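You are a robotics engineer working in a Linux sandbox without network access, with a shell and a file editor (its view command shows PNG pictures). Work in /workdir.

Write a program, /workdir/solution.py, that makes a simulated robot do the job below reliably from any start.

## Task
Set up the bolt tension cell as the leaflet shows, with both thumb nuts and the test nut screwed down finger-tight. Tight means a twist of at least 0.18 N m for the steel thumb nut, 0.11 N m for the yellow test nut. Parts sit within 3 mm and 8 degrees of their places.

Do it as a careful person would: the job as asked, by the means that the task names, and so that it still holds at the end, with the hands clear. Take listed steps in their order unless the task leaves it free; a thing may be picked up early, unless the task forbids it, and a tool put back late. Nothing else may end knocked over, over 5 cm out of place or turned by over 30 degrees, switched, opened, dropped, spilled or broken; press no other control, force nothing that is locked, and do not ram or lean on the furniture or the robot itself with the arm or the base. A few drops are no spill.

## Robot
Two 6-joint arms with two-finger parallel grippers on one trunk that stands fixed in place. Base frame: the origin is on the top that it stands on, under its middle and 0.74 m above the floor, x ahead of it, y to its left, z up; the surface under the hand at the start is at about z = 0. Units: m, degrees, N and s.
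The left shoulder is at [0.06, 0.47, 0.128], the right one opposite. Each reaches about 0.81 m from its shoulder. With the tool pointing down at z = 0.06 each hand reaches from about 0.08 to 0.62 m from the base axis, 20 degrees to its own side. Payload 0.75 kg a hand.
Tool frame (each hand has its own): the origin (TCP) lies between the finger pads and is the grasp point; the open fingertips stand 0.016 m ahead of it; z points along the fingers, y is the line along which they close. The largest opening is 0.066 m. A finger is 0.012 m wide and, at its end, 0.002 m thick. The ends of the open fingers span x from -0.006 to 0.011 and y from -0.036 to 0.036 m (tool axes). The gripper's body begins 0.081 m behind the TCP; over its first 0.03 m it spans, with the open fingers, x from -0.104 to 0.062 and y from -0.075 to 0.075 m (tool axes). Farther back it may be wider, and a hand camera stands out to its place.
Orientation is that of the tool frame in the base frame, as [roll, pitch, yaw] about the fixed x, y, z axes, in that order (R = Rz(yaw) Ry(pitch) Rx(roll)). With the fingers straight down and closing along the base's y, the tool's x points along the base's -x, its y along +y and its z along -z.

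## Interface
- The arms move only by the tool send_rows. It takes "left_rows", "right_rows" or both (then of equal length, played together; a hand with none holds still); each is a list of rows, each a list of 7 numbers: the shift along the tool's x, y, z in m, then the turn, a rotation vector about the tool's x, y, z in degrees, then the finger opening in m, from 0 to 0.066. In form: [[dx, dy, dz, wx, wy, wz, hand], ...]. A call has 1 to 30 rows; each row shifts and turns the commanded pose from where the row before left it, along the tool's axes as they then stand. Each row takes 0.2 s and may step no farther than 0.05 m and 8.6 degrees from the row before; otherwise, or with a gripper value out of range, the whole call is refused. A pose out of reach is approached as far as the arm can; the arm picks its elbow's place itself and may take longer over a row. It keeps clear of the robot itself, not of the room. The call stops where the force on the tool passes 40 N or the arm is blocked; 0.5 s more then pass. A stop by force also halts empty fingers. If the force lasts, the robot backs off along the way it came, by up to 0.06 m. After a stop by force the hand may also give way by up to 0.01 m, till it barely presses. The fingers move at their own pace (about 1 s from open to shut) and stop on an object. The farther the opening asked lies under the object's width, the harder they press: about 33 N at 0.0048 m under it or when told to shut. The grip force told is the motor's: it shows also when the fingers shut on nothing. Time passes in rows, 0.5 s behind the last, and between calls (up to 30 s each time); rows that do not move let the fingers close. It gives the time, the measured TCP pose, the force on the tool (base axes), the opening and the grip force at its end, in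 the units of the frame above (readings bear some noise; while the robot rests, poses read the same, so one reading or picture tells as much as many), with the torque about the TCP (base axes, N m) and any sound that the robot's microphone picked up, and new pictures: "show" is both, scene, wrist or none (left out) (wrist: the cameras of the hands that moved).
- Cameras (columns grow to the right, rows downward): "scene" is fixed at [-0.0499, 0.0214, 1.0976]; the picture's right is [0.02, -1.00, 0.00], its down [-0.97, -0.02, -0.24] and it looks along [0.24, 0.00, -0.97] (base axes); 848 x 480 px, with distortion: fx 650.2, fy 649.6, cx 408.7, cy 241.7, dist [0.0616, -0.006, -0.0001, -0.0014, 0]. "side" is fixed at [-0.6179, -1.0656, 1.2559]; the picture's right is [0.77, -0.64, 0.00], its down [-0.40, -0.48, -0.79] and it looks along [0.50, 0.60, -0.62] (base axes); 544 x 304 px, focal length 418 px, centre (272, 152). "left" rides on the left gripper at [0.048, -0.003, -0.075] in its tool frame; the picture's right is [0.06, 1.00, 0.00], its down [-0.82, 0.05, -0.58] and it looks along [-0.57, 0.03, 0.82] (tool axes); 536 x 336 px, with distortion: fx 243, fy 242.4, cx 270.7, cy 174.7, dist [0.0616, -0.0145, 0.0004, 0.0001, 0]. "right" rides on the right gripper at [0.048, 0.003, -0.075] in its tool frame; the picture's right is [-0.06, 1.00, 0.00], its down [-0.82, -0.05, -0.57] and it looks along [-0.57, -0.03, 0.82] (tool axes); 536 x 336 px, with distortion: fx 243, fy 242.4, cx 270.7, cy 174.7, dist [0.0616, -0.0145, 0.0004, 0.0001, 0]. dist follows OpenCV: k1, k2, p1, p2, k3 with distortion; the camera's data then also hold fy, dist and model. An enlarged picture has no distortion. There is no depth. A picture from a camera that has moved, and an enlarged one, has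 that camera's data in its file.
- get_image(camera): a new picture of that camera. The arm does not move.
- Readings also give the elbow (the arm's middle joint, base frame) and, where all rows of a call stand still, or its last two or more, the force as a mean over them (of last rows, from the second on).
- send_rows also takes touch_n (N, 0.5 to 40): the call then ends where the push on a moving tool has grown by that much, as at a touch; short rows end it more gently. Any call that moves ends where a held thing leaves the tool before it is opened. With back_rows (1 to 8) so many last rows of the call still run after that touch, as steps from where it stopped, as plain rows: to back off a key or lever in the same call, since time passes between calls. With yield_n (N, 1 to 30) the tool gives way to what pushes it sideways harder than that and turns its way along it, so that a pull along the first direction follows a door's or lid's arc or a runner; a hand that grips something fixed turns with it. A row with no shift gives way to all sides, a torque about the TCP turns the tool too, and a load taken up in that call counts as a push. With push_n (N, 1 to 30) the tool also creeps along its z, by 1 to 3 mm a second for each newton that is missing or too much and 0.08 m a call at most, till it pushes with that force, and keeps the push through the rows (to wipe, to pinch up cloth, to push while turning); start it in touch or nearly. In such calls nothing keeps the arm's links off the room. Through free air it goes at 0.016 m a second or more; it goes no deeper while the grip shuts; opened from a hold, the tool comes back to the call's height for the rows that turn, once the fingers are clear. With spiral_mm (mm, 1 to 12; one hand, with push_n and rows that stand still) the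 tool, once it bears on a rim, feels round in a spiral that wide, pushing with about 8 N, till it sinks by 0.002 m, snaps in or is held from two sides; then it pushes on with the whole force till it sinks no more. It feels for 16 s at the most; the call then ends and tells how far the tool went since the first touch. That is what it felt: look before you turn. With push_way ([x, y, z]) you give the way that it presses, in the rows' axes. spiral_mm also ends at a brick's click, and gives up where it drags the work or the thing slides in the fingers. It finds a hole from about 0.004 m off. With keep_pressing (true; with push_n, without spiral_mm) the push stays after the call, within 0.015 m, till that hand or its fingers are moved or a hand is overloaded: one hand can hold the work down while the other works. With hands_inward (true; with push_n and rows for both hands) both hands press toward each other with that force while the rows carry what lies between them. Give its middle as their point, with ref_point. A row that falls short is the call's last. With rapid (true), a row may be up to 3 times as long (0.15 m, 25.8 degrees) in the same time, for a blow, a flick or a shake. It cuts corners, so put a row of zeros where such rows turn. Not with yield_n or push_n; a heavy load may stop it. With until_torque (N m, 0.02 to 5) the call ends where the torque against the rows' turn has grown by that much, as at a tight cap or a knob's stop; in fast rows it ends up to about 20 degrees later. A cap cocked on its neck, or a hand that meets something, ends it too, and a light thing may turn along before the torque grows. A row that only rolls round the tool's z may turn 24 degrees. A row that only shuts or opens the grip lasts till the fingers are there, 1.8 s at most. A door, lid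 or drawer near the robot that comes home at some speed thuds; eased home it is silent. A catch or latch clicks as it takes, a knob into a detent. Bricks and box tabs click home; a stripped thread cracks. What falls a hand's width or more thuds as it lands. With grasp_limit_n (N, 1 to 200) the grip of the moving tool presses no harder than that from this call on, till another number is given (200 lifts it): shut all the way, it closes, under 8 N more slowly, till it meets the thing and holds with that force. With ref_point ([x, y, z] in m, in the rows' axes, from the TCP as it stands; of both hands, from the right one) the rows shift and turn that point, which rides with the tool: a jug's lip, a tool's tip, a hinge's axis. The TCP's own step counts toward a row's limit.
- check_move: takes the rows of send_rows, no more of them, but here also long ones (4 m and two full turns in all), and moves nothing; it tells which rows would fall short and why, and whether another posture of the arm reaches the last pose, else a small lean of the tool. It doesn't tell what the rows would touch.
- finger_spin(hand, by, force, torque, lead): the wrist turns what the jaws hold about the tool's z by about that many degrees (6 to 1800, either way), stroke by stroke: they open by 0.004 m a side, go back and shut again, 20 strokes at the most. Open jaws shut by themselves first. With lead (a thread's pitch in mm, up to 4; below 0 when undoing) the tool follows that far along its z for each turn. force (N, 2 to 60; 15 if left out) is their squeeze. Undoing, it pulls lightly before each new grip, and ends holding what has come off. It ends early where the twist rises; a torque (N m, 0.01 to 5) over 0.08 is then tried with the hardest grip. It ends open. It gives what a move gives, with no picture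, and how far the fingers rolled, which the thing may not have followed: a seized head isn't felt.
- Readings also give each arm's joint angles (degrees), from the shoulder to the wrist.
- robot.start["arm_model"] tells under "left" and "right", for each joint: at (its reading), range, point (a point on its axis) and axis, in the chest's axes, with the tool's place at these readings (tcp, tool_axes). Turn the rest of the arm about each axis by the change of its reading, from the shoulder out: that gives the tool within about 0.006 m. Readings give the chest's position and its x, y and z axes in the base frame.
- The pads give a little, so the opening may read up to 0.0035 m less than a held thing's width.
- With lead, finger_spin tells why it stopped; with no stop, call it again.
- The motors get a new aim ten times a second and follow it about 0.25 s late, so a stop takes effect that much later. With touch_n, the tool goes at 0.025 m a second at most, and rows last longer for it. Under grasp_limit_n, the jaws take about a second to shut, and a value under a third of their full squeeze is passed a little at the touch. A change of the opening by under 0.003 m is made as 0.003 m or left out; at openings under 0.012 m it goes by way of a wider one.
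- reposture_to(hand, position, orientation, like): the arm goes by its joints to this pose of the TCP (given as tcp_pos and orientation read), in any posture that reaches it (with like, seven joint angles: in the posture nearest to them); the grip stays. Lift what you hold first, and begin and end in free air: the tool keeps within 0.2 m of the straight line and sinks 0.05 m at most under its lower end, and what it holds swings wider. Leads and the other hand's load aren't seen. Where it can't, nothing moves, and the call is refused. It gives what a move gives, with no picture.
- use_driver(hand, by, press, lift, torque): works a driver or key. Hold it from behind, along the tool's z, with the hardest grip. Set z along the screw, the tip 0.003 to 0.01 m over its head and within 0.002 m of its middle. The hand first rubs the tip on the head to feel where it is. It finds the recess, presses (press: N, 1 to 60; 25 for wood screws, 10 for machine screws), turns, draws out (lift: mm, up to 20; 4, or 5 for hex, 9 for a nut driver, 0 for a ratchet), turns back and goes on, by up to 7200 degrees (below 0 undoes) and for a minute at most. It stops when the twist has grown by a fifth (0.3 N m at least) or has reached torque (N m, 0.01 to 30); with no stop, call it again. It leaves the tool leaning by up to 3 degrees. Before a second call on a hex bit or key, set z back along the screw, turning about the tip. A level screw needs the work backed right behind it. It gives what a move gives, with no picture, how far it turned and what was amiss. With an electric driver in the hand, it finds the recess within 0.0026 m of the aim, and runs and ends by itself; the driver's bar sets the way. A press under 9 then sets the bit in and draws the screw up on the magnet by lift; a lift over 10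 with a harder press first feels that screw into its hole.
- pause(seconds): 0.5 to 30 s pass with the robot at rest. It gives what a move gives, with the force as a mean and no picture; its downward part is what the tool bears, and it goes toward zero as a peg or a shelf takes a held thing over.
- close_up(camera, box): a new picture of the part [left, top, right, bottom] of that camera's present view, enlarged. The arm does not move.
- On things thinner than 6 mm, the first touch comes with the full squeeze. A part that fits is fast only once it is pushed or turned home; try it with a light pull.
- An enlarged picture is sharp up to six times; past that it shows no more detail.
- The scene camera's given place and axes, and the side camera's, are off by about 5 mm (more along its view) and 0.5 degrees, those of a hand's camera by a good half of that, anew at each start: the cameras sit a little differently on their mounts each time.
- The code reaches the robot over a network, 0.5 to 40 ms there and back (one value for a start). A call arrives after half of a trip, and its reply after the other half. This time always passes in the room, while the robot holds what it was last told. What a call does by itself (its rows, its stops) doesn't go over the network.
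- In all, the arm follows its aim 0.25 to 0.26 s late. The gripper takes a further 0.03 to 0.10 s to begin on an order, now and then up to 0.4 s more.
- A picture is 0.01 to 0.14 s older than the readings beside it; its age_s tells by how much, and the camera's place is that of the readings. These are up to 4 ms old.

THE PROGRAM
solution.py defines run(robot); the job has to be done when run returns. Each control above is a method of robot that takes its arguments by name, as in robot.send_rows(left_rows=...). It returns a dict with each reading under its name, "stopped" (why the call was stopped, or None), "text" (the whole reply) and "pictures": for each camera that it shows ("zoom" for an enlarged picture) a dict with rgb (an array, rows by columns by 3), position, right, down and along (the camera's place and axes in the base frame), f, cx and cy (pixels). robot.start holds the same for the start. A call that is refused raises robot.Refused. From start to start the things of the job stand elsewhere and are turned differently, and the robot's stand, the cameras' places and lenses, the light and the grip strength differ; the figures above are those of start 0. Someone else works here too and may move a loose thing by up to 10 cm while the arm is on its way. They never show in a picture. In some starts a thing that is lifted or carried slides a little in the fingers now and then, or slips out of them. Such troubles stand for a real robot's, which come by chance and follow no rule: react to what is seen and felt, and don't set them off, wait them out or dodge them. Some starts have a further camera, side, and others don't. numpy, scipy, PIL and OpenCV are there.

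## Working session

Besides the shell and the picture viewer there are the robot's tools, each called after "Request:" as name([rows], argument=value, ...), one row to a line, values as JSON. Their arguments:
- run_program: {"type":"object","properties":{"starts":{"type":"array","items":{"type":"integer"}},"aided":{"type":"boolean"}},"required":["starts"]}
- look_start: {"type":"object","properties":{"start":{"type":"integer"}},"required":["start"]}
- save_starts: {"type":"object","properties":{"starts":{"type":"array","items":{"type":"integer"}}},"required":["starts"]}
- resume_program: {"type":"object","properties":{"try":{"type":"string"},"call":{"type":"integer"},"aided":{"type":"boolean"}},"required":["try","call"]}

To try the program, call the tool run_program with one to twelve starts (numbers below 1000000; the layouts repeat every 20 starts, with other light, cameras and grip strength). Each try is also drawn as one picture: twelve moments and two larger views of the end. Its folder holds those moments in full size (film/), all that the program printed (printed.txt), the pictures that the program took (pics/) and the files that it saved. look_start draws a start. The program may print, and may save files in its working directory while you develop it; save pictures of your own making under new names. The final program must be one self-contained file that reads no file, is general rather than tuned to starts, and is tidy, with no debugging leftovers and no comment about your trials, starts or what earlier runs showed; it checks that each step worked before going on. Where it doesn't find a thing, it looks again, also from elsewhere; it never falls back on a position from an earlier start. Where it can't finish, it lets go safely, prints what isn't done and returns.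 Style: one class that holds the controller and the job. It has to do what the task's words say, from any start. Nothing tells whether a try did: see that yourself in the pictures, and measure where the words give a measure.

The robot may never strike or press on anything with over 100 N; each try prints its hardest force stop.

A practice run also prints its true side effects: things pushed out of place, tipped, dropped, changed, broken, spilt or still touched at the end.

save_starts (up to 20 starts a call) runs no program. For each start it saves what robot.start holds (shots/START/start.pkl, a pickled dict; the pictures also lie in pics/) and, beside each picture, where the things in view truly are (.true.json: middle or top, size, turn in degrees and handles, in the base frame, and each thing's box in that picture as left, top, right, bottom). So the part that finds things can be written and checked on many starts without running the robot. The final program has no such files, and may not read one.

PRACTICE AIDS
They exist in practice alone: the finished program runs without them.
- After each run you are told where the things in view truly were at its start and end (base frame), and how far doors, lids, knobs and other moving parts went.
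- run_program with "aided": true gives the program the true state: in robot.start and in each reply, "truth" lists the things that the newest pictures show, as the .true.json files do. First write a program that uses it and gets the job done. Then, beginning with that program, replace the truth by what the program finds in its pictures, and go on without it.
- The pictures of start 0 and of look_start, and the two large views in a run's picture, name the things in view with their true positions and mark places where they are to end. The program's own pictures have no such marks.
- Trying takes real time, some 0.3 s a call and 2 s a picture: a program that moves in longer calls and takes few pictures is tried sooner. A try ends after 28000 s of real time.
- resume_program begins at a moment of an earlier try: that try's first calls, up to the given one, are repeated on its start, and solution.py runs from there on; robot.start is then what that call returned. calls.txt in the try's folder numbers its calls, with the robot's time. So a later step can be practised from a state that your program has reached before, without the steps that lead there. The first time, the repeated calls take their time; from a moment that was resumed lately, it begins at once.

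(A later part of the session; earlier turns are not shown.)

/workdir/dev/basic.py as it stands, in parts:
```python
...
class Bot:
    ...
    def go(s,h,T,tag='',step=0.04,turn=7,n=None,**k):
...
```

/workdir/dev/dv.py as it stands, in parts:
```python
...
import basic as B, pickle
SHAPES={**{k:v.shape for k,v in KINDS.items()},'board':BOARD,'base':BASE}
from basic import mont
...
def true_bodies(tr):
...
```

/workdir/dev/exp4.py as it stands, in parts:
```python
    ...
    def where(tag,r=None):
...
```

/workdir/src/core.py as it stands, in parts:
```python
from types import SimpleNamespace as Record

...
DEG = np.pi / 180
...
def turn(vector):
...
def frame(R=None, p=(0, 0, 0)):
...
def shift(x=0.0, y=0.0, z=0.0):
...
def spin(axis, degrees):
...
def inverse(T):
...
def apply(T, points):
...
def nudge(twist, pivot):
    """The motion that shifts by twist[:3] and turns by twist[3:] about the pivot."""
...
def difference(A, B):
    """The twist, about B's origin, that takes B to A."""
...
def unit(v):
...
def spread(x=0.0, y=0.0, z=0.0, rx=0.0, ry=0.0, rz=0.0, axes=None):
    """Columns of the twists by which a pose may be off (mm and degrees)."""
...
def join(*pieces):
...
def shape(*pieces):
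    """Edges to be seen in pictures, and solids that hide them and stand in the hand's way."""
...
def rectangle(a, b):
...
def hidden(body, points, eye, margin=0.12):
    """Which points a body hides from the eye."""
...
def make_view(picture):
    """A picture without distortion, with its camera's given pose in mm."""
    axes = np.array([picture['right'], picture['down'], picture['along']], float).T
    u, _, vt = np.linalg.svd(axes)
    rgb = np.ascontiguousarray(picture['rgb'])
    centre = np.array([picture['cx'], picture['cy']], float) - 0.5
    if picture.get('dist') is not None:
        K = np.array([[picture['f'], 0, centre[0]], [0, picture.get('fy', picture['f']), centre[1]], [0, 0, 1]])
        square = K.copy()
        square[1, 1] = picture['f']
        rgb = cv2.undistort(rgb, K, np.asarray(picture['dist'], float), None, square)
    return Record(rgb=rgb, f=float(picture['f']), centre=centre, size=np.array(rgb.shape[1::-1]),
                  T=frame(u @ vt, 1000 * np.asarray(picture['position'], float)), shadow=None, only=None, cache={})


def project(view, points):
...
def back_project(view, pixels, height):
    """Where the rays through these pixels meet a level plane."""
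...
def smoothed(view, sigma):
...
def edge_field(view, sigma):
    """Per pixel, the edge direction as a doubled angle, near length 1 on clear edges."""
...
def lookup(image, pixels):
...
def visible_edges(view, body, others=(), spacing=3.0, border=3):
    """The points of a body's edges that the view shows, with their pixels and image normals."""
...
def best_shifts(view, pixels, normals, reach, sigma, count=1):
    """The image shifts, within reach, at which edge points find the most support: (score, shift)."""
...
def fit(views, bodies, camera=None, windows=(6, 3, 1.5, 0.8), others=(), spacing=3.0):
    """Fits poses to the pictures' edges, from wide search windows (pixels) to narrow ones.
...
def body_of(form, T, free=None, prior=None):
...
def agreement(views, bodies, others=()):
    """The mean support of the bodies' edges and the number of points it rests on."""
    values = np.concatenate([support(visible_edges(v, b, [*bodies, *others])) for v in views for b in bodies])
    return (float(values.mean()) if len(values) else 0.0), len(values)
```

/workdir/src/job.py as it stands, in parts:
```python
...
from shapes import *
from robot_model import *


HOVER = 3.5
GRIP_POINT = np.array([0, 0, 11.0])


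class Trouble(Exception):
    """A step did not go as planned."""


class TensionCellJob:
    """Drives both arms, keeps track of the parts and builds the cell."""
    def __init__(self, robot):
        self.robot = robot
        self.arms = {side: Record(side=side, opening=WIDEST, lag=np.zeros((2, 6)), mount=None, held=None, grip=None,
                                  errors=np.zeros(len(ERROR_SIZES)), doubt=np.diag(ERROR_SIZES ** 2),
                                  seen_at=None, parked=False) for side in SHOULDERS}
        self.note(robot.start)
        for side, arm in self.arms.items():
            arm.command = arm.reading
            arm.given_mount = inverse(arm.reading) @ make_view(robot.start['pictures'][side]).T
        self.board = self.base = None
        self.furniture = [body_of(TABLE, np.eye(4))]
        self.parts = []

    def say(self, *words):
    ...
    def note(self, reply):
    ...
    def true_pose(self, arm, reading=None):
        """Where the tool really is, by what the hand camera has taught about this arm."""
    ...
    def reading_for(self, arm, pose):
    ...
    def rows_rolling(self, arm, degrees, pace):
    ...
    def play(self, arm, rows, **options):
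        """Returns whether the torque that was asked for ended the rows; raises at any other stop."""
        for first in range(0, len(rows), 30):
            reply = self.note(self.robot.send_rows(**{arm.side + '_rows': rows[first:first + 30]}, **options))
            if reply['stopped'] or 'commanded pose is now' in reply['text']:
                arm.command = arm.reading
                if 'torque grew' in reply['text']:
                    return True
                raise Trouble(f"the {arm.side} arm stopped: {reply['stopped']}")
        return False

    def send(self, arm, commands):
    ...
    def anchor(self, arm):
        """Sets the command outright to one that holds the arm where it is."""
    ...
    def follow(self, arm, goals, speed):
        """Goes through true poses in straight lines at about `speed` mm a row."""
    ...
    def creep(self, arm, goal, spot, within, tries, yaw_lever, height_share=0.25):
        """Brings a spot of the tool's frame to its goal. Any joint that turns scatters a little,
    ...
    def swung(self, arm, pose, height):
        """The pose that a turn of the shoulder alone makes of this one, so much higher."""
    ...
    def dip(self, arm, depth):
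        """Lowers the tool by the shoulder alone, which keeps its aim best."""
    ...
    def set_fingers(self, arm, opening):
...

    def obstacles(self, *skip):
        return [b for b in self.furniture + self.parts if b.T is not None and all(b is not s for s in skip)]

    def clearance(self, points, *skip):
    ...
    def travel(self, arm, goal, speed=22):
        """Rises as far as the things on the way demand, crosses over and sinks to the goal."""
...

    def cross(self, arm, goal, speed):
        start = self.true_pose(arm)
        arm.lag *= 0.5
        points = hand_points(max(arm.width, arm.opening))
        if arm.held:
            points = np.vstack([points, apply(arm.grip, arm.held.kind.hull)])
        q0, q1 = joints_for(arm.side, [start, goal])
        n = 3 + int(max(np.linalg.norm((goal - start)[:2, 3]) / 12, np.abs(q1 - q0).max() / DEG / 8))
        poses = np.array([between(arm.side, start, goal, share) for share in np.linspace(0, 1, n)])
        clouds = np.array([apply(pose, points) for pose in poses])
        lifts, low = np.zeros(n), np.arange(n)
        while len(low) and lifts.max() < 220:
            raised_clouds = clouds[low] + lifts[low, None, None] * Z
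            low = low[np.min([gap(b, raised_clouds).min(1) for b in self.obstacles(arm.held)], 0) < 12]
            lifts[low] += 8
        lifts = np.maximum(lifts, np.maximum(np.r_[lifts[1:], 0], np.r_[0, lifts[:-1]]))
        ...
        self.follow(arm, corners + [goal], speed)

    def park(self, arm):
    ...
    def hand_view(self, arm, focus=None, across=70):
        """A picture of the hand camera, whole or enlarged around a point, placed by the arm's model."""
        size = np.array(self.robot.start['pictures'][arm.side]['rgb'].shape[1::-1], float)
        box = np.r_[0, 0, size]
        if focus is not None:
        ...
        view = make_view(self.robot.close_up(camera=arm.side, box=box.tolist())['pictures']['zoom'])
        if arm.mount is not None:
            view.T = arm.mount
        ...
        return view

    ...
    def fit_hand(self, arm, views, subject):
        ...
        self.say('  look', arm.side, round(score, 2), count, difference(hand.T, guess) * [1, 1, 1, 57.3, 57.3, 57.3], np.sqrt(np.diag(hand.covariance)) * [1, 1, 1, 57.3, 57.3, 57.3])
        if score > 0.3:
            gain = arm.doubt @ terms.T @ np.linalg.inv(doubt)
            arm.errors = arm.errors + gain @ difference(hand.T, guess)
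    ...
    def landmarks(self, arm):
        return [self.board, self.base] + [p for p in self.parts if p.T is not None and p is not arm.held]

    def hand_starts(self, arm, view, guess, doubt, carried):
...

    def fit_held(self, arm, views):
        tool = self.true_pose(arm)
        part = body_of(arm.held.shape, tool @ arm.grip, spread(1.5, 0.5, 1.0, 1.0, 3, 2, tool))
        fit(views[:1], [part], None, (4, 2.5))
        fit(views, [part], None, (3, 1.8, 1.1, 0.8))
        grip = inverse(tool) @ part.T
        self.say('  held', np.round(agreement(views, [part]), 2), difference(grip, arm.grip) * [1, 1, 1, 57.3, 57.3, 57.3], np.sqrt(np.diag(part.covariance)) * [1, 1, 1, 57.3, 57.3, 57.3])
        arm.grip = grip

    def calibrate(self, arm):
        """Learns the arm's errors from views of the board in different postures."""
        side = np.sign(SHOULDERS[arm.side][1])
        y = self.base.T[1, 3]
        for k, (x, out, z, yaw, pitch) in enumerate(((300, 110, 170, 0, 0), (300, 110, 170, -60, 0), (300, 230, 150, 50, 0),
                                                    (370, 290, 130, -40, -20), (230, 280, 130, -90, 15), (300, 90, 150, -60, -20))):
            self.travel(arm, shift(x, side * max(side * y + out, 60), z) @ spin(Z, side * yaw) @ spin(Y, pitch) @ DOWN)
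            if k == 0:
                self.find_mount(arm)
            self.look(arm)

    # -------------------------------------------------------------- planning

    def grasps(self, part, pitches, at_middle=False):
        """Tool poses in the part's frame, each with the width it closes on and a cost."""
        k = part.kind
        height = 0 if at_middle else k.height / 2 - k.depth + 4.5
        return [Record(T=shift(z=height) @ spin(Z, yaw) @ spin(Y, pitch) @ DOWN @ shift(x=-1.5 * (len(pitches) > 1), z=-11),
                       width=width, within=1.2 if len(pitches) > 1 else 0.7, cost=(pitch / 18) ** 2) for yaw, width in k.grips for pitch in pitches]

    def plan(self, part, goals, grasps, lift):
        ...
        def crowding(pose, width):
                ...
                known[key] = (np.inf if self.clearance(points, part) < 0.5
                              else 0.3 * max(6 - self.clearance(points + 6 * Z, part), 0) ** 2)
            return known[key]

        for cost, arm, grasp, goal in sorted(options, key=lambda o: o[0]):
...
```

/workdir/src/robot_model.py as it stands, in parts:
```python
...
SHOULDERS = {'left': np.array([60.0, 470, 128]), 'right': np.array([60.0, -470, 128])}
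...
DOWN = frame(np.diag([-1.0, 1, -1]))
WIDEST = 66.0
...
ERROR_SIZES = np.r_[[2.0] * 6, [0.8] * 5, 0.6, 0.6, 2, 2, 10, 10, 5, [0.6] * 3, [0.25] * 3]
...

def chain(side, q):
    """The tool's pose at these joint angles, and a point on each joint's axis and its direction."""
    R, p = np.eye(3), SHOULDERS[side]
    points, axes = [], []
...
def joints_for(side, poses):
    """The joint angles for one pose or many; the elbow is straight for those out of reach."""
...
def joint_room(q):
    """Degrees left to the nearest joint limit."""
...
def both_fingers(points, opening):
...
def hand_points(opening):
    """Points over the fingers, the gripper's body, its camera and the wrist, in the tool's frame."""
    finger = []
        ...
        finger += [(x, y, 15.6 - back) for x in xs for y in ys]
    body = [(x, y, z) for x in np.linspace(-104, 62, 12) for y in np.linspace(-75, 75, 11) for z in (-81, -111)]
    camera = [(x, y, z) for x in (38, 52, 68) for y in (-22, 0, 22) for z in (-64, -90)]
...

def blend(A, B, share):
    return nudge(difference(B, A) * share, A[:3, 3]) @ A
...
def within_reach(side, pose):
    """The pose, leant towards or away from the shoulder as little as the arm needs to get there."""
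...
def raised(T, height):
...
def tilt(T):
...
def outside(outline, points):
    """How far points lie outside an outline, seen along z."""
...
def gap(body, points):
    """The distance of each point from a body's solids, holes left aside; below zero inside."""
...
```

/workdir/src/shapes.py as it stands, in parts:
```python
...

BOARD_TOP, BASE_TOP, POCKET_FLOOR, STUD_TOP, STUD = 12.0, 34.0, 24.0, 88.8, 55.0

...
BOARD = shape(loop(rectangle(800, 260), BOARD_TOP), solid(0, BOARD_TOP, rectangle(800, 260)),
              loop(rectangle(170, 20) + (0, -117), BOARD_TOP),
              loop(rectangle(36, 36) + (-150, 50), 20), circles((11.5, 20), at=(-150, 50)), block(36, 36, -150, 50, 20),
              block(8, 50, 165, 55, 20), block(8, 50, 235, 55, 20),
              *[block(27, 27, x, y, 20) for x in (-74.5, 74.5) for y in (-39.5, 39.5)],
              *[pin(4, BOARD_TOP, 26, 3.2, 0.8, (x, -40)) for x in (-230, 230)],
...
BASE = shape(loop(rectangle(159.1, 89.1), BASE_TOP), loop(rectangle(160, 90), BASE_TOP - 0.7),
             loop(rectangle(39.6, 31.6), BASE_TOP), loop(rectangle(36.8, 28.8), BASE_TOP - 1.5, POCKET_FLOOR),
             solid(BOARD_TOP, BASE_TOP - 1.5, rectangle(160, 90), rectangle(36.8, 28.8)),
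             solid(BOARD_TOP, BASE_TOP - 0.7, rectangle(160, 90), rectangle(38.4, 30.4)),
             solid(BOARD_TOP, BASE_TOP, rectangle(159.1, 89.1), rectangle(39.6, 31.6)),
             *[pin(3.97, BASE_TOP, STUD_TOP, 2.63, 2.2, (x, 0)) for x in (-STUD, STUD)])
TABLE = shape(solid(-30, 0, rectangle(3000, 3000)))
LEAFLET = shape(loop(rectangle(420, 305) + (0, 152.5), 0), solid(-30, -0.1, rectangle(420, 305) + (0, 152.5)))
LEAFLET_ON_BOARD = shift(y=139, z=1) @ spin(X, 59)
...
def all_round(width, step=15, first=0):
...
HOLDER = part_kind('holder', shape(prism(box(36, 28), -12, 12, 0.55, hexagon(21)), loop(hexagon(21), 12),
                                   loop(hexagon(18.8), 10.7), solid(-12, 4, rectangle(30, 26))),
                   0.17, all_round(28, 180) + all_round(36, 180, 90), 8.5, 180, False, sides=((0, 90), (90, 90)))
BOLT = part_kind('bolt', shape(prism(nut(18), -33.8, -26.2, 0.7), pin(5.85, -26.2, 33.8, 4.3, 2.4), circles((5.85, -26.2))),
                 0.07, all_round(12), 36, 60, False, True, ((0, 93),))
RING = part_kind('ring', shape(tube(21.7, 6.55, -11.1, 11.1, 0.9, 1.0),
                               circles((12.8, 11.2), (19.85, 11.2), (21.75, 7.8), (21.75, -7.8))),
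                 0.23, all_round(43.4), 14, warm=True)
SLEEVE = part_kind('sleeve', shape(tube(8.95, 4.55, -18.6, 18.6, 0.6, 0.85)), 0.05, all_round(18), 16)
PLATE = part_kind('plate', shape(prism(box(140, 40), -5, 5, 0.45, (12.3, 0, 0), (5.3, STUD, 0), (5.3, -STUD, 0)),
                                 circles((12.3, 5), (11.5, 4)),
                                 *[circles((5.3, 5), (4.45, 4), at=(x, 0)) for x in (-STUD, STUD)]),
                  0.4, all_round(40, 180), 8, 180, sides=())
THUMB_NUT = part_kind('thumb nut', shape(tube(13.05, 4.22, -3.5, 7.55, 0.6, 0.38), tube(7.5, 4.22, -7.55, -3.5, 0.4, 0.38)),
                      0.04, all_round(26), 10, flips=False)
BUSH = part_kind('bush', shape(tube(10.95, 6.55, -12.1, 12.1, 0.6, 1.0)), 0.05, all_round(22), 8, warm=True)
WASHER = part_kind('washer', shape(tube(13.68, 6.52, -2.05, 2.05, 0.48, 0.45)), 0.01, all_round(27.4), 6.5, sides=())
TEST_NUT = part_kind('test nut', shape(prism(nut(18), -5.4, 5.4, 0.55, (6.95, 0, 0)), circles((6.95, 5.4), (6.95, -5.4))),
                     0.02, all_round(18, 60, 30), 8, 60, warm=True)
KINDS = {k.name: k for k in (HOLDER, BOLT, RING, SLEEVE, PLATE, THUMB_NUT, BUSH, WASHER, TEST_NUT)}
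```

```bash
cd /workdir && cp -r src src_old1 && python3 - <<'E'
import re
p='src/core.py'; s=open(p).read()
s=s.replace('''    return (float(values.mean()) if len(values) else 0.0), len(values)''','''    return (float(values.mean()) if len(values) > 15 else 0.0), len(values)


def best_fit(views, form, guesses, free, others=()):
    """The body fitted from whichever guess the first view bears out best, with its `match`."""
    trials = [body_of(form, T, free) for T in guesses]
    for trial in trials:
        fit(views[:1], [trial], None, (4, 2.5), others)
        match, count = agreement(views[:1], [trial], others)
        trial.score = (match - 0.25) * count ** 0.5
    best = max(trials, key=lambda t: t.score)
    fit(views, [best], None, (3, 1.8, 1.1, 0.8), others)
    best.match = agreement(views, [best], others)[0]
    return best''')
s=s.replace('''    return Record(rgb=rgb, f=float(picture['f']), centre=centre, size=np.array(rgb.shape[1::-1]),
                  T=frame(u @ vt, 1000 * np.asarray(picture['position'], float)), shadow=None, only=None, cache={})
''','''    return view_of(rgb, float(picture['f']), centre, frame(u @ vt, 1000 * np.asarray(picture['position'], float)))


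def view_of(rgb, f, centre, T):
    return Record(rgb=rgb, f=f, centre=centre, size=np.array(rgb.shape[1::-1]), T=T, shadow=None, only=None, cache={})
''')
open(p,'w').write(s)

p='src/shapes.py'; s=open(p).read()
s=s.replace("BOARD_TOP, BASE_TOP, POCKET_FLOOR, STUD_TOP, STUD = 12.0, 34.0, 24.0, 88.8, 55.0","BOARD_TOP, POCKET_FLOOR, BASE_TOP, STUD_TOP, BOLT_TOP, STUD = 12.0, 24.0, 34.0, 88.8, 107.6, 55.0")
s=s.replace('''0.02, all_round(18, 60, 30), 8, 60, warm=True)
KINDS = {k.name: k for k in (HOLDER, BOLT, RING, SLEEVE, PLATE, THUMB_NUT, BUSH, WASHER, TEST_NUT)}''','''0.02, all_round(18, 60, 30) + all_round(20.8, 60), 8, 60, warm=True)


def step_for(kind, entry, seat, x=0.0, guide=None, lead=0.0, tight=0.0):
    """`entry` and `seat` are the heights of the part's underside where it first meets the cell and where it
    ends, `x` its place along the studs' line, `guide` the kind of part that it goes in or on, if not the
    base. A nut has its thread's `lead` in mm and is `tight` at that many N m."""
    return Record(kind=kind, entry=entry + kind.height / 2, seat=seat + kind.height / 2, x=x, guide=guide,
                  lead=lead, tight=tight, done=False)


def leaflet_steps():
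    return [step_for(HOLDER, BASE_TOP, POCKET_FLOOR),
            step_for(BOLT, 48.0, 40.0, guide=HOLDER),
            step_for(RING, BOLT_TOP, 48.0, guide=BOLT),
            *[step_for(SLEEVE, STUD_TOP, BASE_TOP, x) for x in (-STUD, STUD)],
            step_for(PLATE, STUD_TOP, 71.2),
            *[step_for(THUMB_NUT, STUD_TOP, 81.2, x, lead=1.25, tight=0.18) for x in (-STUD, STUD)],
            step_for(BUSH, BOLT_TOP, 70.2, guide=BOLT),
            step_for(WASHER, BOLT_TOP, 94.4, guide=BOLT),
            step_for(TEST_NUT, BOLT_TOP, 98.5, guide=BOLT, lead=1.75, tight=0.11)]''')
s=s.replace("TABLE = shape(","FITTINGS = shape({'solids': BOARD.solids[1:]})\nTABLE = shape(")
open(p,'w').write(s)
p='dev/dv.py'; s=open(p).read()
s=s.replace("SHAPES={","KINDS={k.name:k for k in (HOLDER,BOLT,RING,SLEEVE,PLATE,THUMB_NUT,BUSH,WASHER,TEST_NUT)}\nSHAPES={",1)
open(p,'w').write(s)
E
cat > src/finder.py <<'E'
from core import *
from shapes import *
from robot_model import *

# ------------------------------------------------------------------ finding things in pictures


def crop_box(whole, focus, across):
    """The part of a view that shows about `across` mm, top to bottom, around a point."""
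    share = np.clip(across * whole.f / np.linalg.norm(focus - whole.T[:3, 3]) / whole.size[1], 0.18, 1)
    half = whole.size / 2 * share
    middle = np.clip(project(whole, focus), half, whole.size - half)
    return np.r_[middle - half, middle + half].tolist()


def from_above(view):
    """The table as if seen from far above, 2 mm to a pixel, with the point that each pixel shows."""
    eye = frame(np.array([[0, -1.0, 0], [-1, 0, 0], [0, 0, -1]]), (300, 0, 1e5))
    top = view_of(np.zeros((320, 680, 3)), 5e4, np.array([340.0, 160]), eye)
    top.points = back_project(top, np.dstack(np.meshgrid(*map(np.arange, top.size))), BOARD_TOP)
    pixels = project(view, top.points)
    top.rgb = lookup(view.rgb, pixels)
    top.seen = ((pixels > 0) & (pixels < view.size)).all(2)
    if view.shadow is not None:
        top.seen &= lookup(view.shadow, pixels) == 0
    return top


def reduced(view, scale):
    rgb = cv2.resize(view.rgb, None, fx=scale, fy=scale, interpolation=cv2.INTER_AREA)
    return view_of(rgb, view.f * scale, (view.centre + 0.5) * scale - 0.5, view.T)


def search_board(view):
    """The rough pose of the board with the base on it."""
    top, trials = from_above(view), []
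    for yaw in np.arange(-120, -59, 1.0):
        T = shift(300) @ spin(Z, yaw)
        edges = [visible_edges(top, body_of(form, T)) for form in (BOARD, BASE)]
        pixels, normals = np.vstack([e.pixels for e in edges]), np.vstack([e.normals for e in edges])
        score, (u, v) = best_shifts(top, pixels, normals, 120, 2.0)[0]
        trials.append((score, yaw, shift(-2 * v, -2 * u) @ T))
    return max(trials)[2]


def blobs(view, board, leaflet, before=None):
    """Points where something small stands out from its surroundings or from an earlier view, likeliest first."""
    top = from_above(view)
    tone = smoothed(top, 0.7)
    odd = np.linalg.norm(tone - cv2.medianBlur(np.clip(tone, 0, 255).astype(np.uint8), 41), axis=2)
    odd = np.minimum(odd, 70)
    if before is not None:
        odd += 3 * np.minimum(np.linalg.norm(tone - smoothed(from_above(before), 0.7), axis=2), 50)
    odd = cv2.GaussianBlur(odd * top.seen, (0, 0), 2.5) - 0.5 * cv2.GaussianBlur(odd * top.seen, (0, 0), 12)
    rows, columns = np.nonzero((odd == cv2.dilate(odd, np.ones((13, 13)))) & (odd > 5) & top.seen)
    points = top.points[rows, columns]
    rank = odd[rows, columns] / (1 + np.maximum(gap(board, points) - 40, 0) / (25 if before is None else 150))
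    rank[hidden(leaflet, points + 25 * Z, view.T[:3, 3])] *= 0.15
    return points[np.argsort(-rank)]


def covers(body, point, eye, margin=7):
    """Whether the line of sight to a point on the board passes through a body or close by."""
    return gap(body, point + np.outer(np.arange(-12, 110, 4), eye - point) / eye[2]).min() < margin


def resting_height(kind, T, ground):
    """How high a part's middle is when it is lowered in this pose till it touches something."""
    points = apply(T, kind.hull)
    floor = np.zeros(len(points))
    for body in ground:
        local = apply(inverse(body.T), points)
        for z0, z1, outer, holes in body.shape.solids:
            over = (outside(outer, local) < -1.5) & np.all([outside(h, local) > 1.5 for h in holes], 0)
            floor[over] = np.maximum(floor[over], (points[:, 2] + (z1 - local[:, 2]) * body.T[2, 2])[over])
    return T[2, 3] + (floor - points[:, 2]).max()


def at_rest(kind, T, eye, ground):
    """The pose moved along the line of sight to the lowest place where nothing is in its way."""
    def at(height):
        return frame(T[:3, :3], eye + (T[:3, 3] - eye) * (height - eye[2]) / (T[2, 3] - eye[2]))

    height = resting_height(kind, T, [])
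    while height < 130 and resting_height(kind, at(height), ground) > height + 1:
        height += 2
    return at(min(height + 1, resting_height(kind, at(height), ground)))


def ways_to_lie(kind, board, point, leaning):
    """Orientations that a part may have here: on any of its faces, tipped over the board's edge,
    or, if `leaning`, propped up on anything."""
    ways = [spin(Z, yaw) @ face for face, yaws in kind.faces for yaw in yaws]
    local = apply(inverse(board.T), point)
    edges = ((-X * np.sign(local[1]), abs(local[1]) - 130), (Y * np.sign(local[0]), abs(local[0]) - 400))
    axes = [board.T[:3, :3] @ axis for axis, beyond in edges if -10 < beyond < kind.radius + 10]
    ways += [spin(axis, lean) @ spin(Z, yaw) for axis in axes for lean in (15, 30) for yaw in kind.faces[0][1]]
    if leaning:
        ways += [spin(Z, way) @ spin(Y, lean) @ spin(Z, yaw - way) for way in range(0, 360, 30)
                 for lean in (15, 32, 50, 70) for yaw in kind.faces[0][1][::3]]
    return ways


def mute(view, bodies, sigma):
    """Takes the edges of known things out of a view's edge field."""
    mask = np.zeros(view.rgb.shape[:2], np.uint8)
    for body in bodies:
        column, row = np.rint(visible_edges(view, body, bodies, 1.0).pixels).astype(int).T
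        mask[row, column] = 1
    edge_field(view, sigma)[cv2.dilate(mask, np.ones((5, 5))) > 0] = 0


def warmth(view, points):
    """How yellow or orange the picture is within the outline of these points: a low and a high value."""
    mask = np.zeros(view.rgb.shape[:2], np.uint8)
    cv2.fillConvexPoly(mask, cv2.convexHull(np.clip(project(view, points), -3e4, 3e4).astype(np.int32)), 1)
    red, _, blue = view.rgb[mask > 0].astype(float).T
    return np.percentile((red - blue) / (red + blue + 10), [30, 70]) if len(red) else np.zeros(2)


def recognise(view, point, kinds, ground, wood, leaning=False):
    """The part that best explains the edges near a point, or None. `ground` starts with the board,
    and `wood` is the board's warmth."""
    eye = view.T[:3, 3]
    sharpness = view.f / np.linalg.norm(point - eye)
    coarse = reduced(view, min(1.5 / sharpness, 1))
    near = [b for b in ground if gap(b, point + 10 * Z) < 150]
    mute(coarse, near, 1.0)
    mute(view, near, 1.0)
    level = resting_height(WASHER, frame(p=point), near) + 10
    guesses = []
    for kind in kinds:
        found = []
        for way in ways_to_lie(kind, ground[0], point, leaning):
            body = body_of(kind.shape, frame(way[:3, :3], back_project(view, project(view, point), level)))
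            edges = visible_edges(coarse, body)
            if len(edges.pixels) > 12:
                score, move = best_shifts(coarse, edges.pixels, edges.normals, 1.5 * (8 + kind.radius), 1.0)[0]
                body.T[:3, 3] = back_project(coarse, project(coarse, body.T[:3, 3]) + move, level)
                found.append(((score - 0.15) * len(edges.pixels) ** 0.5, kind, body))
        found = sorted(found, key=lambda g: -g[0])[:5 if leaning else 3]
        guesses += [g for g in found if covers(g[2], point, eye, 9)]
    best = None
    for _, kind, body in sorted(guesses, key=lambda g: -g[0])[:10]:
        part = body_of(kind.shape, at_rest(kind, body.T, eye, near), spread(2, 2, 0, 6, 6, 8))
        low, high = warmth(view, apply(part.T, kind.hull)) - wood
        if high < 0.03 if kind.warm else low > -0.08:
            continue
        fit([view], [part], None, sharpness * np.array([1.3, 0.8, 0.45, 0.3]), near)
        part.kind, part.T = kind, at_rest(kind, levelled(kind, part.T), eye, near)
        part.match, count = agreement([view], [part], near)
        part.score = (part.match - 0.25) * (count / sharpness) ** 0.5
        if best is None or part.score > best.score:
            best = part
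    return best


def levelled(kind, T):
    """The pose set flat on the face that it nearly rests on, if there is one."""
    up = T[2, :3]
    ups = [face[2, :3] for face, _ in kind.faces]
    options = [turn(Z * a * DEG) @ u for u in ups for a in range(0, 360, kind.step)]
    if kind.step <= 15:
        options = [np.r_[unit(up[:2] + 1e-9) * np.hypot(*u[:2]), u[2]] for u in ups]
    if kind.flips:
        options += [-u for u in options]
    flat = max(options, key=lambda u: u @ up)
    return T @ frame(turn(np.cross(flat, up))) if flat @ up > np.cos(6 * DEG) else T


def standard_pose(kind, T):
    """Of the poses that look the same, one with z up if it can be, and for a round part with y level."""
    if kind.flips and T[2, 2] < 0:
        T = T @ spin(X, 180)
    return T @ spin(Z, np.arctan2(T[2, 1], T[2, 0]) / DEG) if kind.step <= 15 and 8 < tilt(T) < 172 else T
E
python3 - <<'E'
p='/workdir/src/job.py'; s=open(p).read()
head,rest=s.split("    # -------------------------------------------------------------- planning")
head=head.replace('''from robot_model import *


HOVER = 3.5
GRIP_POINT = np.array([0, 0, 11.0])
''','''from robot_model import *
from finder import *

# ------------------------------------------------------------------ the job

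HOVER = 3.5
GRIP_POINT = np.array([0, 0, 11.0])
ROLL_BACK, ROLL_ON = -160, 140
SEEN, CLEARLY_SEEN = 0.4, 0.62
''')
head=head.replace('''mount=None, held=None, grip=None,
                                  errors=np.zeros(len(ERROR_SIZES)), doubt=np.diag(ERROR_SIZES ** 2),
                                  seen_at=None, parked=False) for side in SHOULDERS}''','''mount=None, held=None, grip=None,
                                  errors=np.zeros(len(ERROR_SIZES)), doubt=np.diag(ERROR_SIZES ** 2),
                                  seen_at=None, parked=False) for side in SHOULDERS}''')
head=head.replace('''        self.board = self.base = None
        self.furniture = [body_of(TABLE, np.eye(4))]
        self.parts = []
''','''        self.board = self.base = self.leaflet = self.overview = None
        self.furniture = [body_of(TABLE, np.eye(4))]
        self.steps = leaflet_steps()
        self.parts, self.not_there = [], []
''')
head=head.replace('''            reply = self.note(self.robot.send_rows(**{arm.side + '_rows': rows[first:first + 30]}, **options))
            if reply['stopped'] or 'commanded pose is now' in reply['text']:
                arm.command = arm.reading
                if 'torque grew' in reply['text']:
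                    return True
''','''            reply = self.note(self.robot.send_rows(**{arm.side + '_rows': rows[first:first + 30]}, **options))
            if reply['stopped'] or 'commanded pose is now' in reply['text']:
                arm.command = arm.reading
                if 'torque grew' in reply['text']:
                    return True
                if 'left the tool' in reply['text']:
                    self.lose(arm)
''')
head=head.replace('''    def obstacles(self, *skip):
        return [b for b in self.furniture + self.parts if b.T is not None and all(b is not s for s in skip)]
''','''    def relax(self, arm):
        self.send(arm, [self.lead(arm, arm.q, 0)] * 2)

    def obstacles(self, *skip):
        return [b for b in self.furniture + self.parts if all(b is not s for s in skip)]
''')
head=head.replace('''        lifts, low = np.zeros(n), np.arange(n)
''','''        obstacles = self.obstacles(arm.held)
        if np.linalg.norm((goal - start)[:2, 3]) > 40:
            tops = [apply(p.T, p.kind.hull)[:, 2].max() for p in self.parts if not p.fitted and p is not arm.held]
            obstacles.append(body_of(TABLE, shift(z=min(max(tops, default=0), 80) - 8)))
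        lifts, low = np.zeros(n), np.arange(n)
''')
head=head.replace("for b in self.obstacles(arm.held)], 0) < 12]","for b in obstacles], 0) < 12]")
head=head.replace('''    def cross(self, arm, goal, speed):
''','''    def cross(self, arm, goal, speed):
        """Keeps above the tallest loose part all the way, since any of them may have been moved."""
''')
old=head[head.index("        size = np.array(self.robot.start['pictures'][arm.side]"):head.index("        if arm.mount is not None:")]
head=head.replace(old,'''        whole = make_view(self.robot.start['pictures'][arm.side])
        box = [0, 0, *whole.size.tolist()]
        if focus is not None:
            whole.T = self.true_pose(arm) @ arm.mount
            box = crop_box(whole, focus, across)
        view = make_view(self.robot.close_up(camera=arm.side, box=box)['pictures']['zoom'])
''')
head=head.replace('''        return [self.board, self.base] + [p for p in self.parts if p.T is not None and p is not arm.held]
''','''        return [self.board, self.base] + [p for p in self.parts if p is not arm.held]
''')
head=head.replace("        if score > 0.3:\n            gain","        arm.sure = score > 0.3\n        if arm.sure:\n            gain") if False else head
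old=head[head.index("    def fit_held(self"):head.index("    def calibrate(self")]
head=head.replace(old,'''    def fit_held(self, arm, views):
        """Measures how the part sits in the fingers, where it may have slid or swung."""
        tool = self.true_pose(arm)
        free = spread(1.5, 0.5, 1.0, 1.0, 3, 2, tool)
        part = best_fit(views, arm.held.shape, [tool @ arm.grip], free)
        if part.match < CLEARLY_SEEN:
            slides = [tool @ nudge(np.array([x, 0, z, 0, swing * DEG, 0]), GRIP_POINT) @ arm.grip
                      for x in (0, -4, 4) for z in (0, -3, 3, 6) for swing in (0, -12, 12)]
            part = max(part, best_fit(views, arm.held.shape, slides, free), key=lambda p: p.match)
        self.say('  held', round(part.match, 2), difference(inverse(tool) @ part.T, arm.grip) * [1, 1, 1, 57.3, 57.3, 57.3])
        if part.match < 0.3:
            raise Trouble(f'the {arm.held.kind.name} is not seen in the fingers')
        arm.grip = inverse(tool) @ part.T

    def inspect(self, arm, part, across, guesses=()):
        """Looks at a part, which is where it was thought to be or at one of the guesses, or else is given up."""
        views = self.look(arm, part, part.T[:3, 3], across)
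        others = [b for b in self.landmarks(arm) if b is not part]
        found = best_fit(views, part.shape, [part.T, *guesses], part.free, others)
        self.say('  inspect', part.kind.name, round(found.match, 2), difference(found.T, part.T) * [1, 1, 1, 57.3, 57.3, 57.3])
        if found.match < SEEN:
            self.forget(part)
            self.not_there.append(part)
            raise Trouble(f'the {part.kind.name} is not where it was expected')
        if np.linalg.norm(difference(found.T, part.T) * [1, 1, 1, 10, 10, 10]) > 2:
            part.T = part.prior = found.T

''')
tail='''    # -------------------------------------------------------------- looking for the parts

    def scene_view(self, focus):
        box = crop_box(self.overview, focus, 0)
        view = make_view(self.robot.close_up(camera='scene', box=box)['pictures']['zoom'])
        view.T = self.overview.T
        return view

    def find_board(self):
        """Takes an overview and fits the scene camera to the board, whose first pose fixes the map."""
        for _ in range(3):
            view = make_view(self.robot.get_image(camera='scene')['pictures']['scene'])
            camera = body_of(None, view.T, spread(5, 5, 8, 0.5, 0.5, 0.5))
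            board = body_of(shape(vars(BOARD), vars(BASE)), search_board(view), spread(30, 30, 0, 0, 0, 3))
            fit([view], [board], None, (4, 2.5))
            fit([view], [board], camera, (3, 1.8, 1.1, 0.8))
            self.say('board', board.T[:3, 3], agreement([view], [board]))
            if agreement([view], [board])[0] > SEEN:
                break
        else:
            raise Trouble('the board with the base is not seen')
        if self.board is None:
            self.board, self.base = body_of(BOARD, board.T), body_of(BASE, board.T)
            self.leaflet = body_of(LEAFLET, board.T @ LEAFLET_ON_BOARD, spread(8, 20, 0, 0, 0, 1.5))
            fit([view], [self.leaflet], None, (10, 6, 3, 1.5))
            self.furniture += [self.board, self.base, self.leaflet]
        view.T = self.board.T @ inverse(board.T) @ view.T
        self.overview = view

    def missing(self):
        """The kinds of which fewer parts are known than the cell needs."""
        kinds = {s.kind.name: s.kind for s in self.steps}.values()
        return [k for k in kinds if sum(p.kind is k for p in self.parts) < sum(s.kind is k for s in self.steps)]

    def remember(self, part):
        part.T = part.prior = standard_pose(part.kind, part.T)
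        lean = 0.3 if tilt(part.T) < 1 else 3
        part.free, part.fitted = spread(1.5, 1.5, lean / 2, lean, lean, 2), False
        self.parts.append(part)
        self.say(' found', part.kind.name, part.T[:3, 3], round(tilt(part.T)), round(part.match, 2))

    def forget(self, part):
        self.parts = [p for p in self.parts if p is not part]

    def lose(self, arm):
        self.forget(arm.held)
        arm.held = None

    def search(self, whole, enlarge, before=None, leaning=False):
        """Goes through what stands out in a view till no part is missing; the doubtful ones come last."""
        def is_new(part):
            return (any(part.kind is k for k in self.missing())
                    and all(gap(p, part.T[:3, 3]) > 2 or p.fitted for p in self.parts))

        doubtful = []
        wood = warmth(whole, apply(self.board.T, np.c_[rectangle(700, 200), [BOARD_TOP] * 4])).mean()
        for point in blobs(whole, self.board, self.leaflet, before)[:12 if leaning else 70]:
            if not self.missing():
                break
            if any(covers(p, point, whole.T[:3, 3]) for p in self.parts if not p.fitted):
                continue
            part = recognise(enlarge(point), point, self.missing(), [self.board, self.base, *self.parts], wood, leaning)
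            self.say('   blob', point[:2], part and (part.kind.name, round(part.match, 2), round(part.score, 2), round(tilt(part.T))))
            if part is None or part.match < SEEN:
                continue
            if any(p.kind is part.kind and np.linalg.norm((p.T - part.T)[:3, 3]) < 8 for p in self.not_there):
                part.score, part.match = part.score / 3, SEEN
            if part.match > CLEARLY_SEEN and is_new(part):
                self.remember(part)
            else:
                doubtful.append(part)
        for part in sorted(doubtful, key=lambda p: -p.score):
            if is_new(part):
                self.remember(part)

    def survey(self):
        """With the arms out of the way, checks the known loose parts from above and looks for the others."""
        for arm in self.arms.values():
            if not arm.parked:
                self.park(arm)
        before = self.overview
        self.find_board()
        for part in [p for p in self.parts if not p.fitted]:
            others = [b for b in (self.board, self.base, *self.parts) if b is not part]
            seen = best_fit([self.scene_view(part.T[:3, 3])], part.shape, [part.T], part.free, others)
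            self.say('   still', part.kind.name, round(seen.match, 2))
            if seen.match < SEEN:
                self.forget(part)
        for leaning in (False, True):
            self.search(self.overview, self.scene_view, before, leaning)

    def search_cell(self, arm, step):
        """Looks whether the step's part is already somewhere between its entry and its seat."""
        views = self.look(arm, None, self.station(step, step.seat)[:3, 3], 110)
        part = best_fit(views, step.kind.shape, self.way_in(step), spread(1, 1, 1.5, 2, 2, 15), self.landmarks(arm))
        self.say('  in the cell', round(part.match, 2), part.T[:3, 3])
        if part.match > 0.5:
            part.kind = step.kind
            self.remember(part)

    def sweep(self, step):
        """Looks for the step's part with the hand cameras, on the cell and all over the board."""
        for along in (0, 150, -150, 300, -300):
            for x in (260, 360):
                spot = np.array([x, self.board.T[1, 3] + along, 190])
                arm = self.arms['left' if spot[1] > 0 else 'right']
                self.travel(arm, within_reach(arm.side, frame(DOWN[:3, :3], spot)))
                whole = self.look(arm)[0]
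                self.search(whole, lambda point: self.hand_view(arm, point, 130), leaning=True)
                if self.loose(step.kind):
                    return
        raise Trouble(f'the {step.kind.name} is not found')

    # -------------------------------------------------------------- planning

    def loose(self, kind):
        return [p for p in self.parts if p.kind is kind and not p.fitted]

    def guide(self, step):
        return next((p for p in self.parts if p.kind is step.guide and p.fitted), self.base)

    def station(self, step, height):
        """The pose of the step's part at this height on the axis that leads it in."""
        axis = self.guide(step).T @ shift(step.x)
        return frame(self.base.T[:3, :3], axis[:3, 3] + axis[:3, 2] * (height - axis[2, 3]) / axis[2, 2])

    def seat(self, step):
        return self.base.T @ shift(step.x, 0, step.seat)

    def way_in(self, step):
        turns = range(0, 60, 20) if step.kind is TEST_NUT else [0]
        return [self.station(step, z) @ spin(Z, a) for z in np.arange(step.seat, step.entry + 2, 3) for a in turns]

    def has_arrived(self, part, step):
        """Whether a part is on its seat, or a nut anywhere on its thread."""
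        T = inverse(self.seat(step)) @ part.T
        half = step.kind.step / 2
        turned = abs((np.arctan2(T[1, 0], T[0, 0]) / DEG + half) % step.kind.step - half)
        return (np.hypot(*T[:2, 3]) < 2.5 and tilt(T) < 6 and (turned < 8 or step.lead > 0)
                and -2 < T[2, 3] < (step.entry - step.seat + 0.5 if step.lead else 1.5))

    def grasps(self, part, pitches, rises=(0, 2, 3.5)):
        """Tool poses in the part's frame, each with the width it closes on and a cost.
        Pitched, higher and wider ones cost more; the fingers have to close about level."""
        kind, found = part.kind, []
        centred = len(pitches) == 1
        for (yaw, width), pitch in product(kind.grips, pitches):
            T = (shift(z=kind.height / 2 - kind.depth + 4.5) @ spin(Z, yaw) @ spin(Y, pitch) @ DOWN
                 @ shift(0 if centred else -1.5, 0, -GRIP_POINT[2]))
            pose = part.T @ T
            cost = (min(abs(pitch), 30) / 18) ** 2 + (kind is TEST_NUT and width > kind.grips[0][1]) * 5
            if pose[2, 2] < -0.5 and abs(pose[2, 1]) < (0.55 if tilt(part.T) < 45 else 0.15):
                found += [Record(T=inverse(part.T) @ raised(pose, rise), width=width, within=0.7 if centred else 1.2,
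                                 cost=cost + 0.5 * rise) for rise in rises]
        return found

    def plan(self, part, goals, grasps, lift):
        """The best arm, grasp and goal such that the hand gets to both ends and `lift` above them, or None."""
        known = {}

        def crowding(pose, width):
            key = (*np.round(pose[:3].ravel(), 1), width)
            if key not in known:
                points = apply(pose, hand_points(min(width + 12, WIDEST)))
                known[key] = (np.inf if self.clearance(points, part) < 0.5
                              else 0.3 * max(6 - self.clearance(points + 6 * Z, part), 0) ** 2
                              + 0.1 * max(8 - self.clearance(points[points[:, 2] > pose[2, 3] - 999][-FAR_POINTS:], part), 0) ** 2)
            return known[key]

        if not grasps:
            return None
        tools = np.array([g.T for g in grasps])
        picks, places = part.T @ tools, np.array(goals) @ tools[:, None]
        options = []
        for arm in self.arms.values():
            swing = np.abs(joints_for(arm.side, places)[..., 5] - joints_for(arm.side, picks)[:, None, 5])
            costs = ((self.strain(arm, picks, 45) + [g.cost for g in grasps])[:, None]
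                     + self.strain(arm, places, lift) + 0.05 * swing)
            options += [(costs[i, j], arm, i, j) for i, j in zip(*np.nonzero(np.isfinite(costs)))]
        best = Record(cost=np.inf)
        for cost, arm, i, j in sorted(options, key=lambda o: o[0]):
            if cost >= best.cost:
                break
            for pose in (picks[i], places[i, j]):
                if cost < best.cost:
                    cost += crowding(pose, grasps[i].width)
            if cost < best.cost:
                best = Record(cost=cost, arm=arm, start=part.T, grasp=grasps[i], goal=goals[j])
        return best if np.isfinite(best.cost) else None

    def strain(self, arm, poses, lift):
        """A cost that grows as poses, and those above them, near the arm's limits."""
        q = joints_for(arm.side, np.array([poses, raised(poses, lift)]))
        room = joint_room(q).min(0)
        return np.where((room > 7) & (poses[..., 2, 2] < -0.5),
                        (np.maximum(28 - room, 0) / 12) ** 2 + 0.1 * q[0, ..., 5] ** 2, np.inf)

    def plan_fitting(self, part, step):
        if tilt(part.T) > 45:
            return None
        goals = [self.seat(step) @ spin(Z, a) for a in range(0, 360, part.kind.step)]
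        grasps = self.grasps(part, (0,) if step.lead else (0, -10, 10, -20, 20))
        return self.plan(part, goals, grasps, max(step.entry - step.seat + 25, 40))

    def free_spots(self, part, near):
        """Points on the board with room for the part and the fingers, the nearest to a place first."""
        grid = np.array([(x, y, BOARD_TOP) for x in range(-360, 361, 30) for y in range(-105, 106, 30)], float)
        spots = apply(self.board.T, grid[outside(rectangle(800, 260), grid) < -part.kind.radius - 6])
        things = [body_of(FITTINGS, self.board.T), self.base, self.leaflet] + [p for p in self.parts if p is not part]
        spots = spots[np.min([gap(b, spots + 3 * Z) for b in things], 0) > part.kind.radius + 15]
        return spots[np.argsort(np.linalg.norm(spots[:, :2] - near[:2], axis=1))]

    def plan_move(self, part, step):
        """A move to a free spot that stands the part up, or brings it to an arm that can fit it.
        A part that is upside down goes on its side first."""
        kind, now = part.kind, part.T
        steep = (35, 40, 45, 50, 55) if tilt(now) < 135 else (125, 130, 135, 140, 145)
        pitches = [side * p for p in ((0, 10, 20, 30) if tilt(now) < 45 else steep) for side in (1, -1)]
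        faces = [kind.faces[0][0]] if tilt(now) < 135 else [face for face, _ in kind.faces if 45 < tilt(face) < 135]
        starts = [now] + [now @ spin(X, 180)] * (kind.flips and tilt(now) > 45)
        plans = []
        for spot in self.free_spots(part, np.array([215.0, 0]))[:60]:
            goals = [frame(p=spot) @ spin(Z, yaw) @ face for face in faces for yaw in range(0, 360, 15)]
            goals = [shift(z=resting_height(kind, T, [self.board]) + 4 - spot[2]) @ T for T in goals]
            for part.T in starts:
                plan = self.plan(part, goals, self.grasps(part, pitches), 40)
                if plan and tilt(plan.goal) < 45:
                    part.T = raised(plan.goal, -4)
                    onward = self.plan_fitting(part, step)
                    plan.cost += onward.cost if onward else np.inf if tilt(now) < 45 else 30
                plans += [plan] if plan and np.isfinite(plan.cost) else []
            if sum(p.cost < 30 for p in plans) >= 5:
                break
        part.T = now
        if not plans:
            raise Trouble(f'no arm can take the {kind.name} where it is')
        return min(plans, key=lambda p: p.cost)

    # -------------------------------------------------------------- picking and placing

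    def pick(self, arm, part, grasp):
        def over(height):
            pose = part.T @ grasp.T
            up = unit(Z - pose[:3, 1] * pose[2, 1])
            depth = (apply(part.T, part.kind.hull) @ up).max() - apply(pose, [3, 0, 16]) @ up
            return frame(p=up * (depth + height)) @ pose

        planned = part.prior = part.T
        arm.opening = min(grasp.width + 24, WIDEST)
        self.travel(arm, over(30))
        self.inspect(arm, part, 80, [part.T @ spin(X, 180)] * (part.kind in (HOLDER, THUMB_NUT)))
        if part.T[:3, 2] @ planned[:3, 2] < 0.9:
            raise Trouble(f'the {part.kind.name} lies another way than it seemed')
        arm.opening = min(grasp.width + 12, WIDEST)
        self.follow(arm, [over(6)], 8)
        self.inspect(arm, part, 55)
        self.creep(arm, over(6), GRIP_POINT, 1.5, 2, 10)
        self.follow(arm, [raised(part.T @ grasp.T, 1)], 4)
        self.creep(arm, part.T @ grasp.T, GRIP_POINT, grasp.within, 5, 10, 0.7)
        self.say(' grasp miss', difference(inverse(part.T) @ self.true_pose(arm), grasp.T) * [1, 1, 1, 57.3, 57.3, 57.3])
        self.grip(arm, grasp.width)
        arm.held, arm.grip = part, inverse(self.true_pose(arm)) @ part.T
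        arm.grip[1, 3] = inverse(grasp.T)[1, 3]
        self.follow(arm, [raised(self.true_pose(arm), 20)], 5)
        self.look(arm, None, self.held_pose(arm)[:3, 3], 55)

    def grip(self, arm, width):
        self.set_fingers(arm, 0)
        self.say(' width', arm.width, width)
        if not width - 5 < arm.width < width + 3:
            raise Trouble(f'the {arm.side} hand did not get a proper grip')

    def held_pose(self, arm):
        return self.true_pose(arm) @ arm.grip

    def line_up(self, arm, step, turned):
        """Brings the held part's lower end to just over where it first meets the cell."""
        def entry():
            return self.station(step, step.entry) @ turned

        foot = np.array([0, 0, -step.kind.height / 2])
        self.travel(arm, raised(entry(), 25) @ inverse(arm.grip))
        self.look(arm, self.guide(step), apply(entry(), foot) + 15 * Z, 80)
        self.follow(arm, [self.swung(arm, entry() @ inverse(arm.grip), HOVER + 2.5)], 5)
        for _ in range(4):
            self.look(arm, self.guide(step), apply(entry(), foot) + 4 * Z, 60)
            aim = (arm, self.swung(arm, entry() @ inverse(arm.grip), HOVER), apply(arm.grip, foot))
            if self.creep(*aim, 0.9, 0, step.kind.lever) < 0.9:
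                break
            self.creep(*aim, 0.6, 4, step.kind.lever)

    def press_down(self, arm, pose, beyond):
        """Lowers the held part to a pose and presses on a little; returns how far above the pose it stays."""
        self.follow(arm, [raised(pose, -beyond) @ inverse(arm.grip)], 2.5)
        self.say('  pressed', difference(self.held_pose(arm), pose) * [1, 1, 1, 57.3, 57.3, 57.3])
        return self.held_pose(arm)[2, 3] - pose[2, 3]

    def wiggle(self, arm, size):
        middle = arm.command
        angles = np.arange(12) * 60 * DEG
        twists = [[size * np.cos(a), size * np.sin(a), 0, 0, 0, size * np.sin(1.5 * a) / 40] for a in angles]
        self.send(arm, [nudge(np.array(t), middle[:3, 3]) @ middle for t in twists] + [middle])
        self.say('  wiggled', self.held_pose(arm)[:3, 3])

    def insert(self, arm, step, turned):
        for _ in range(4):
            self.line_up(arm, step, turned)
            self.dip(arm, self.held_pose(arm)[2, 3] - step.entry + 3)
            self.say('  dipped', difference(self.held_pose(arm), self.station(step, step.entry) @ turned) * [1, 1, 1, 57.3, 57.3, 57.3])
            stages = [(self.station(step, step.entry - 7), 3)] * (step.entry - step.seat > 12) + [(self.seat(step), 1.2)]
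            for pose, slack in stages:
                if self.press_down(arm, pose @ turned, 2) > slack and self.press_down(arm, pose @ turned, 6) > slack:
                    self.wiggle(arm, 2.5)
                    if self.held_pose(arm)[2, 3] > pose[2, 3] + slack:
                        break
            else:
                return
            self.follow(arm, [self.station(step, step.entry + 8) @ turned @ inverse(arm.grip)], 4)
        raise Trouble(f'the {step.kind.name} does not go home')

    def release(self, arm, guesses=()):
        """Lets go, draws the fingers off and looks how the part stands."""
        part = arm.held
        part.T = part.prior = self.held_pose(arm)
        part.free = spread(1.5, 1.5, 1.5, 2, 2, 3)
        self.relax(arm)
        arm.held = None
        self.set_fingers(arm, arm.width + 12)
        self.follow(arm, [raised(self.true_pose(arm), max(35, part.kind.depth + 8))], 6)
        self.inspect(arm, part, 70, guesses)
        self.say(' released', part.kind.name, difference(inverse(self.base.T) @ part.T, np.eye(4)) * [1, 1, 1, 57.3, 57.3, 57.3])

    def put_down(self, arm, tool):
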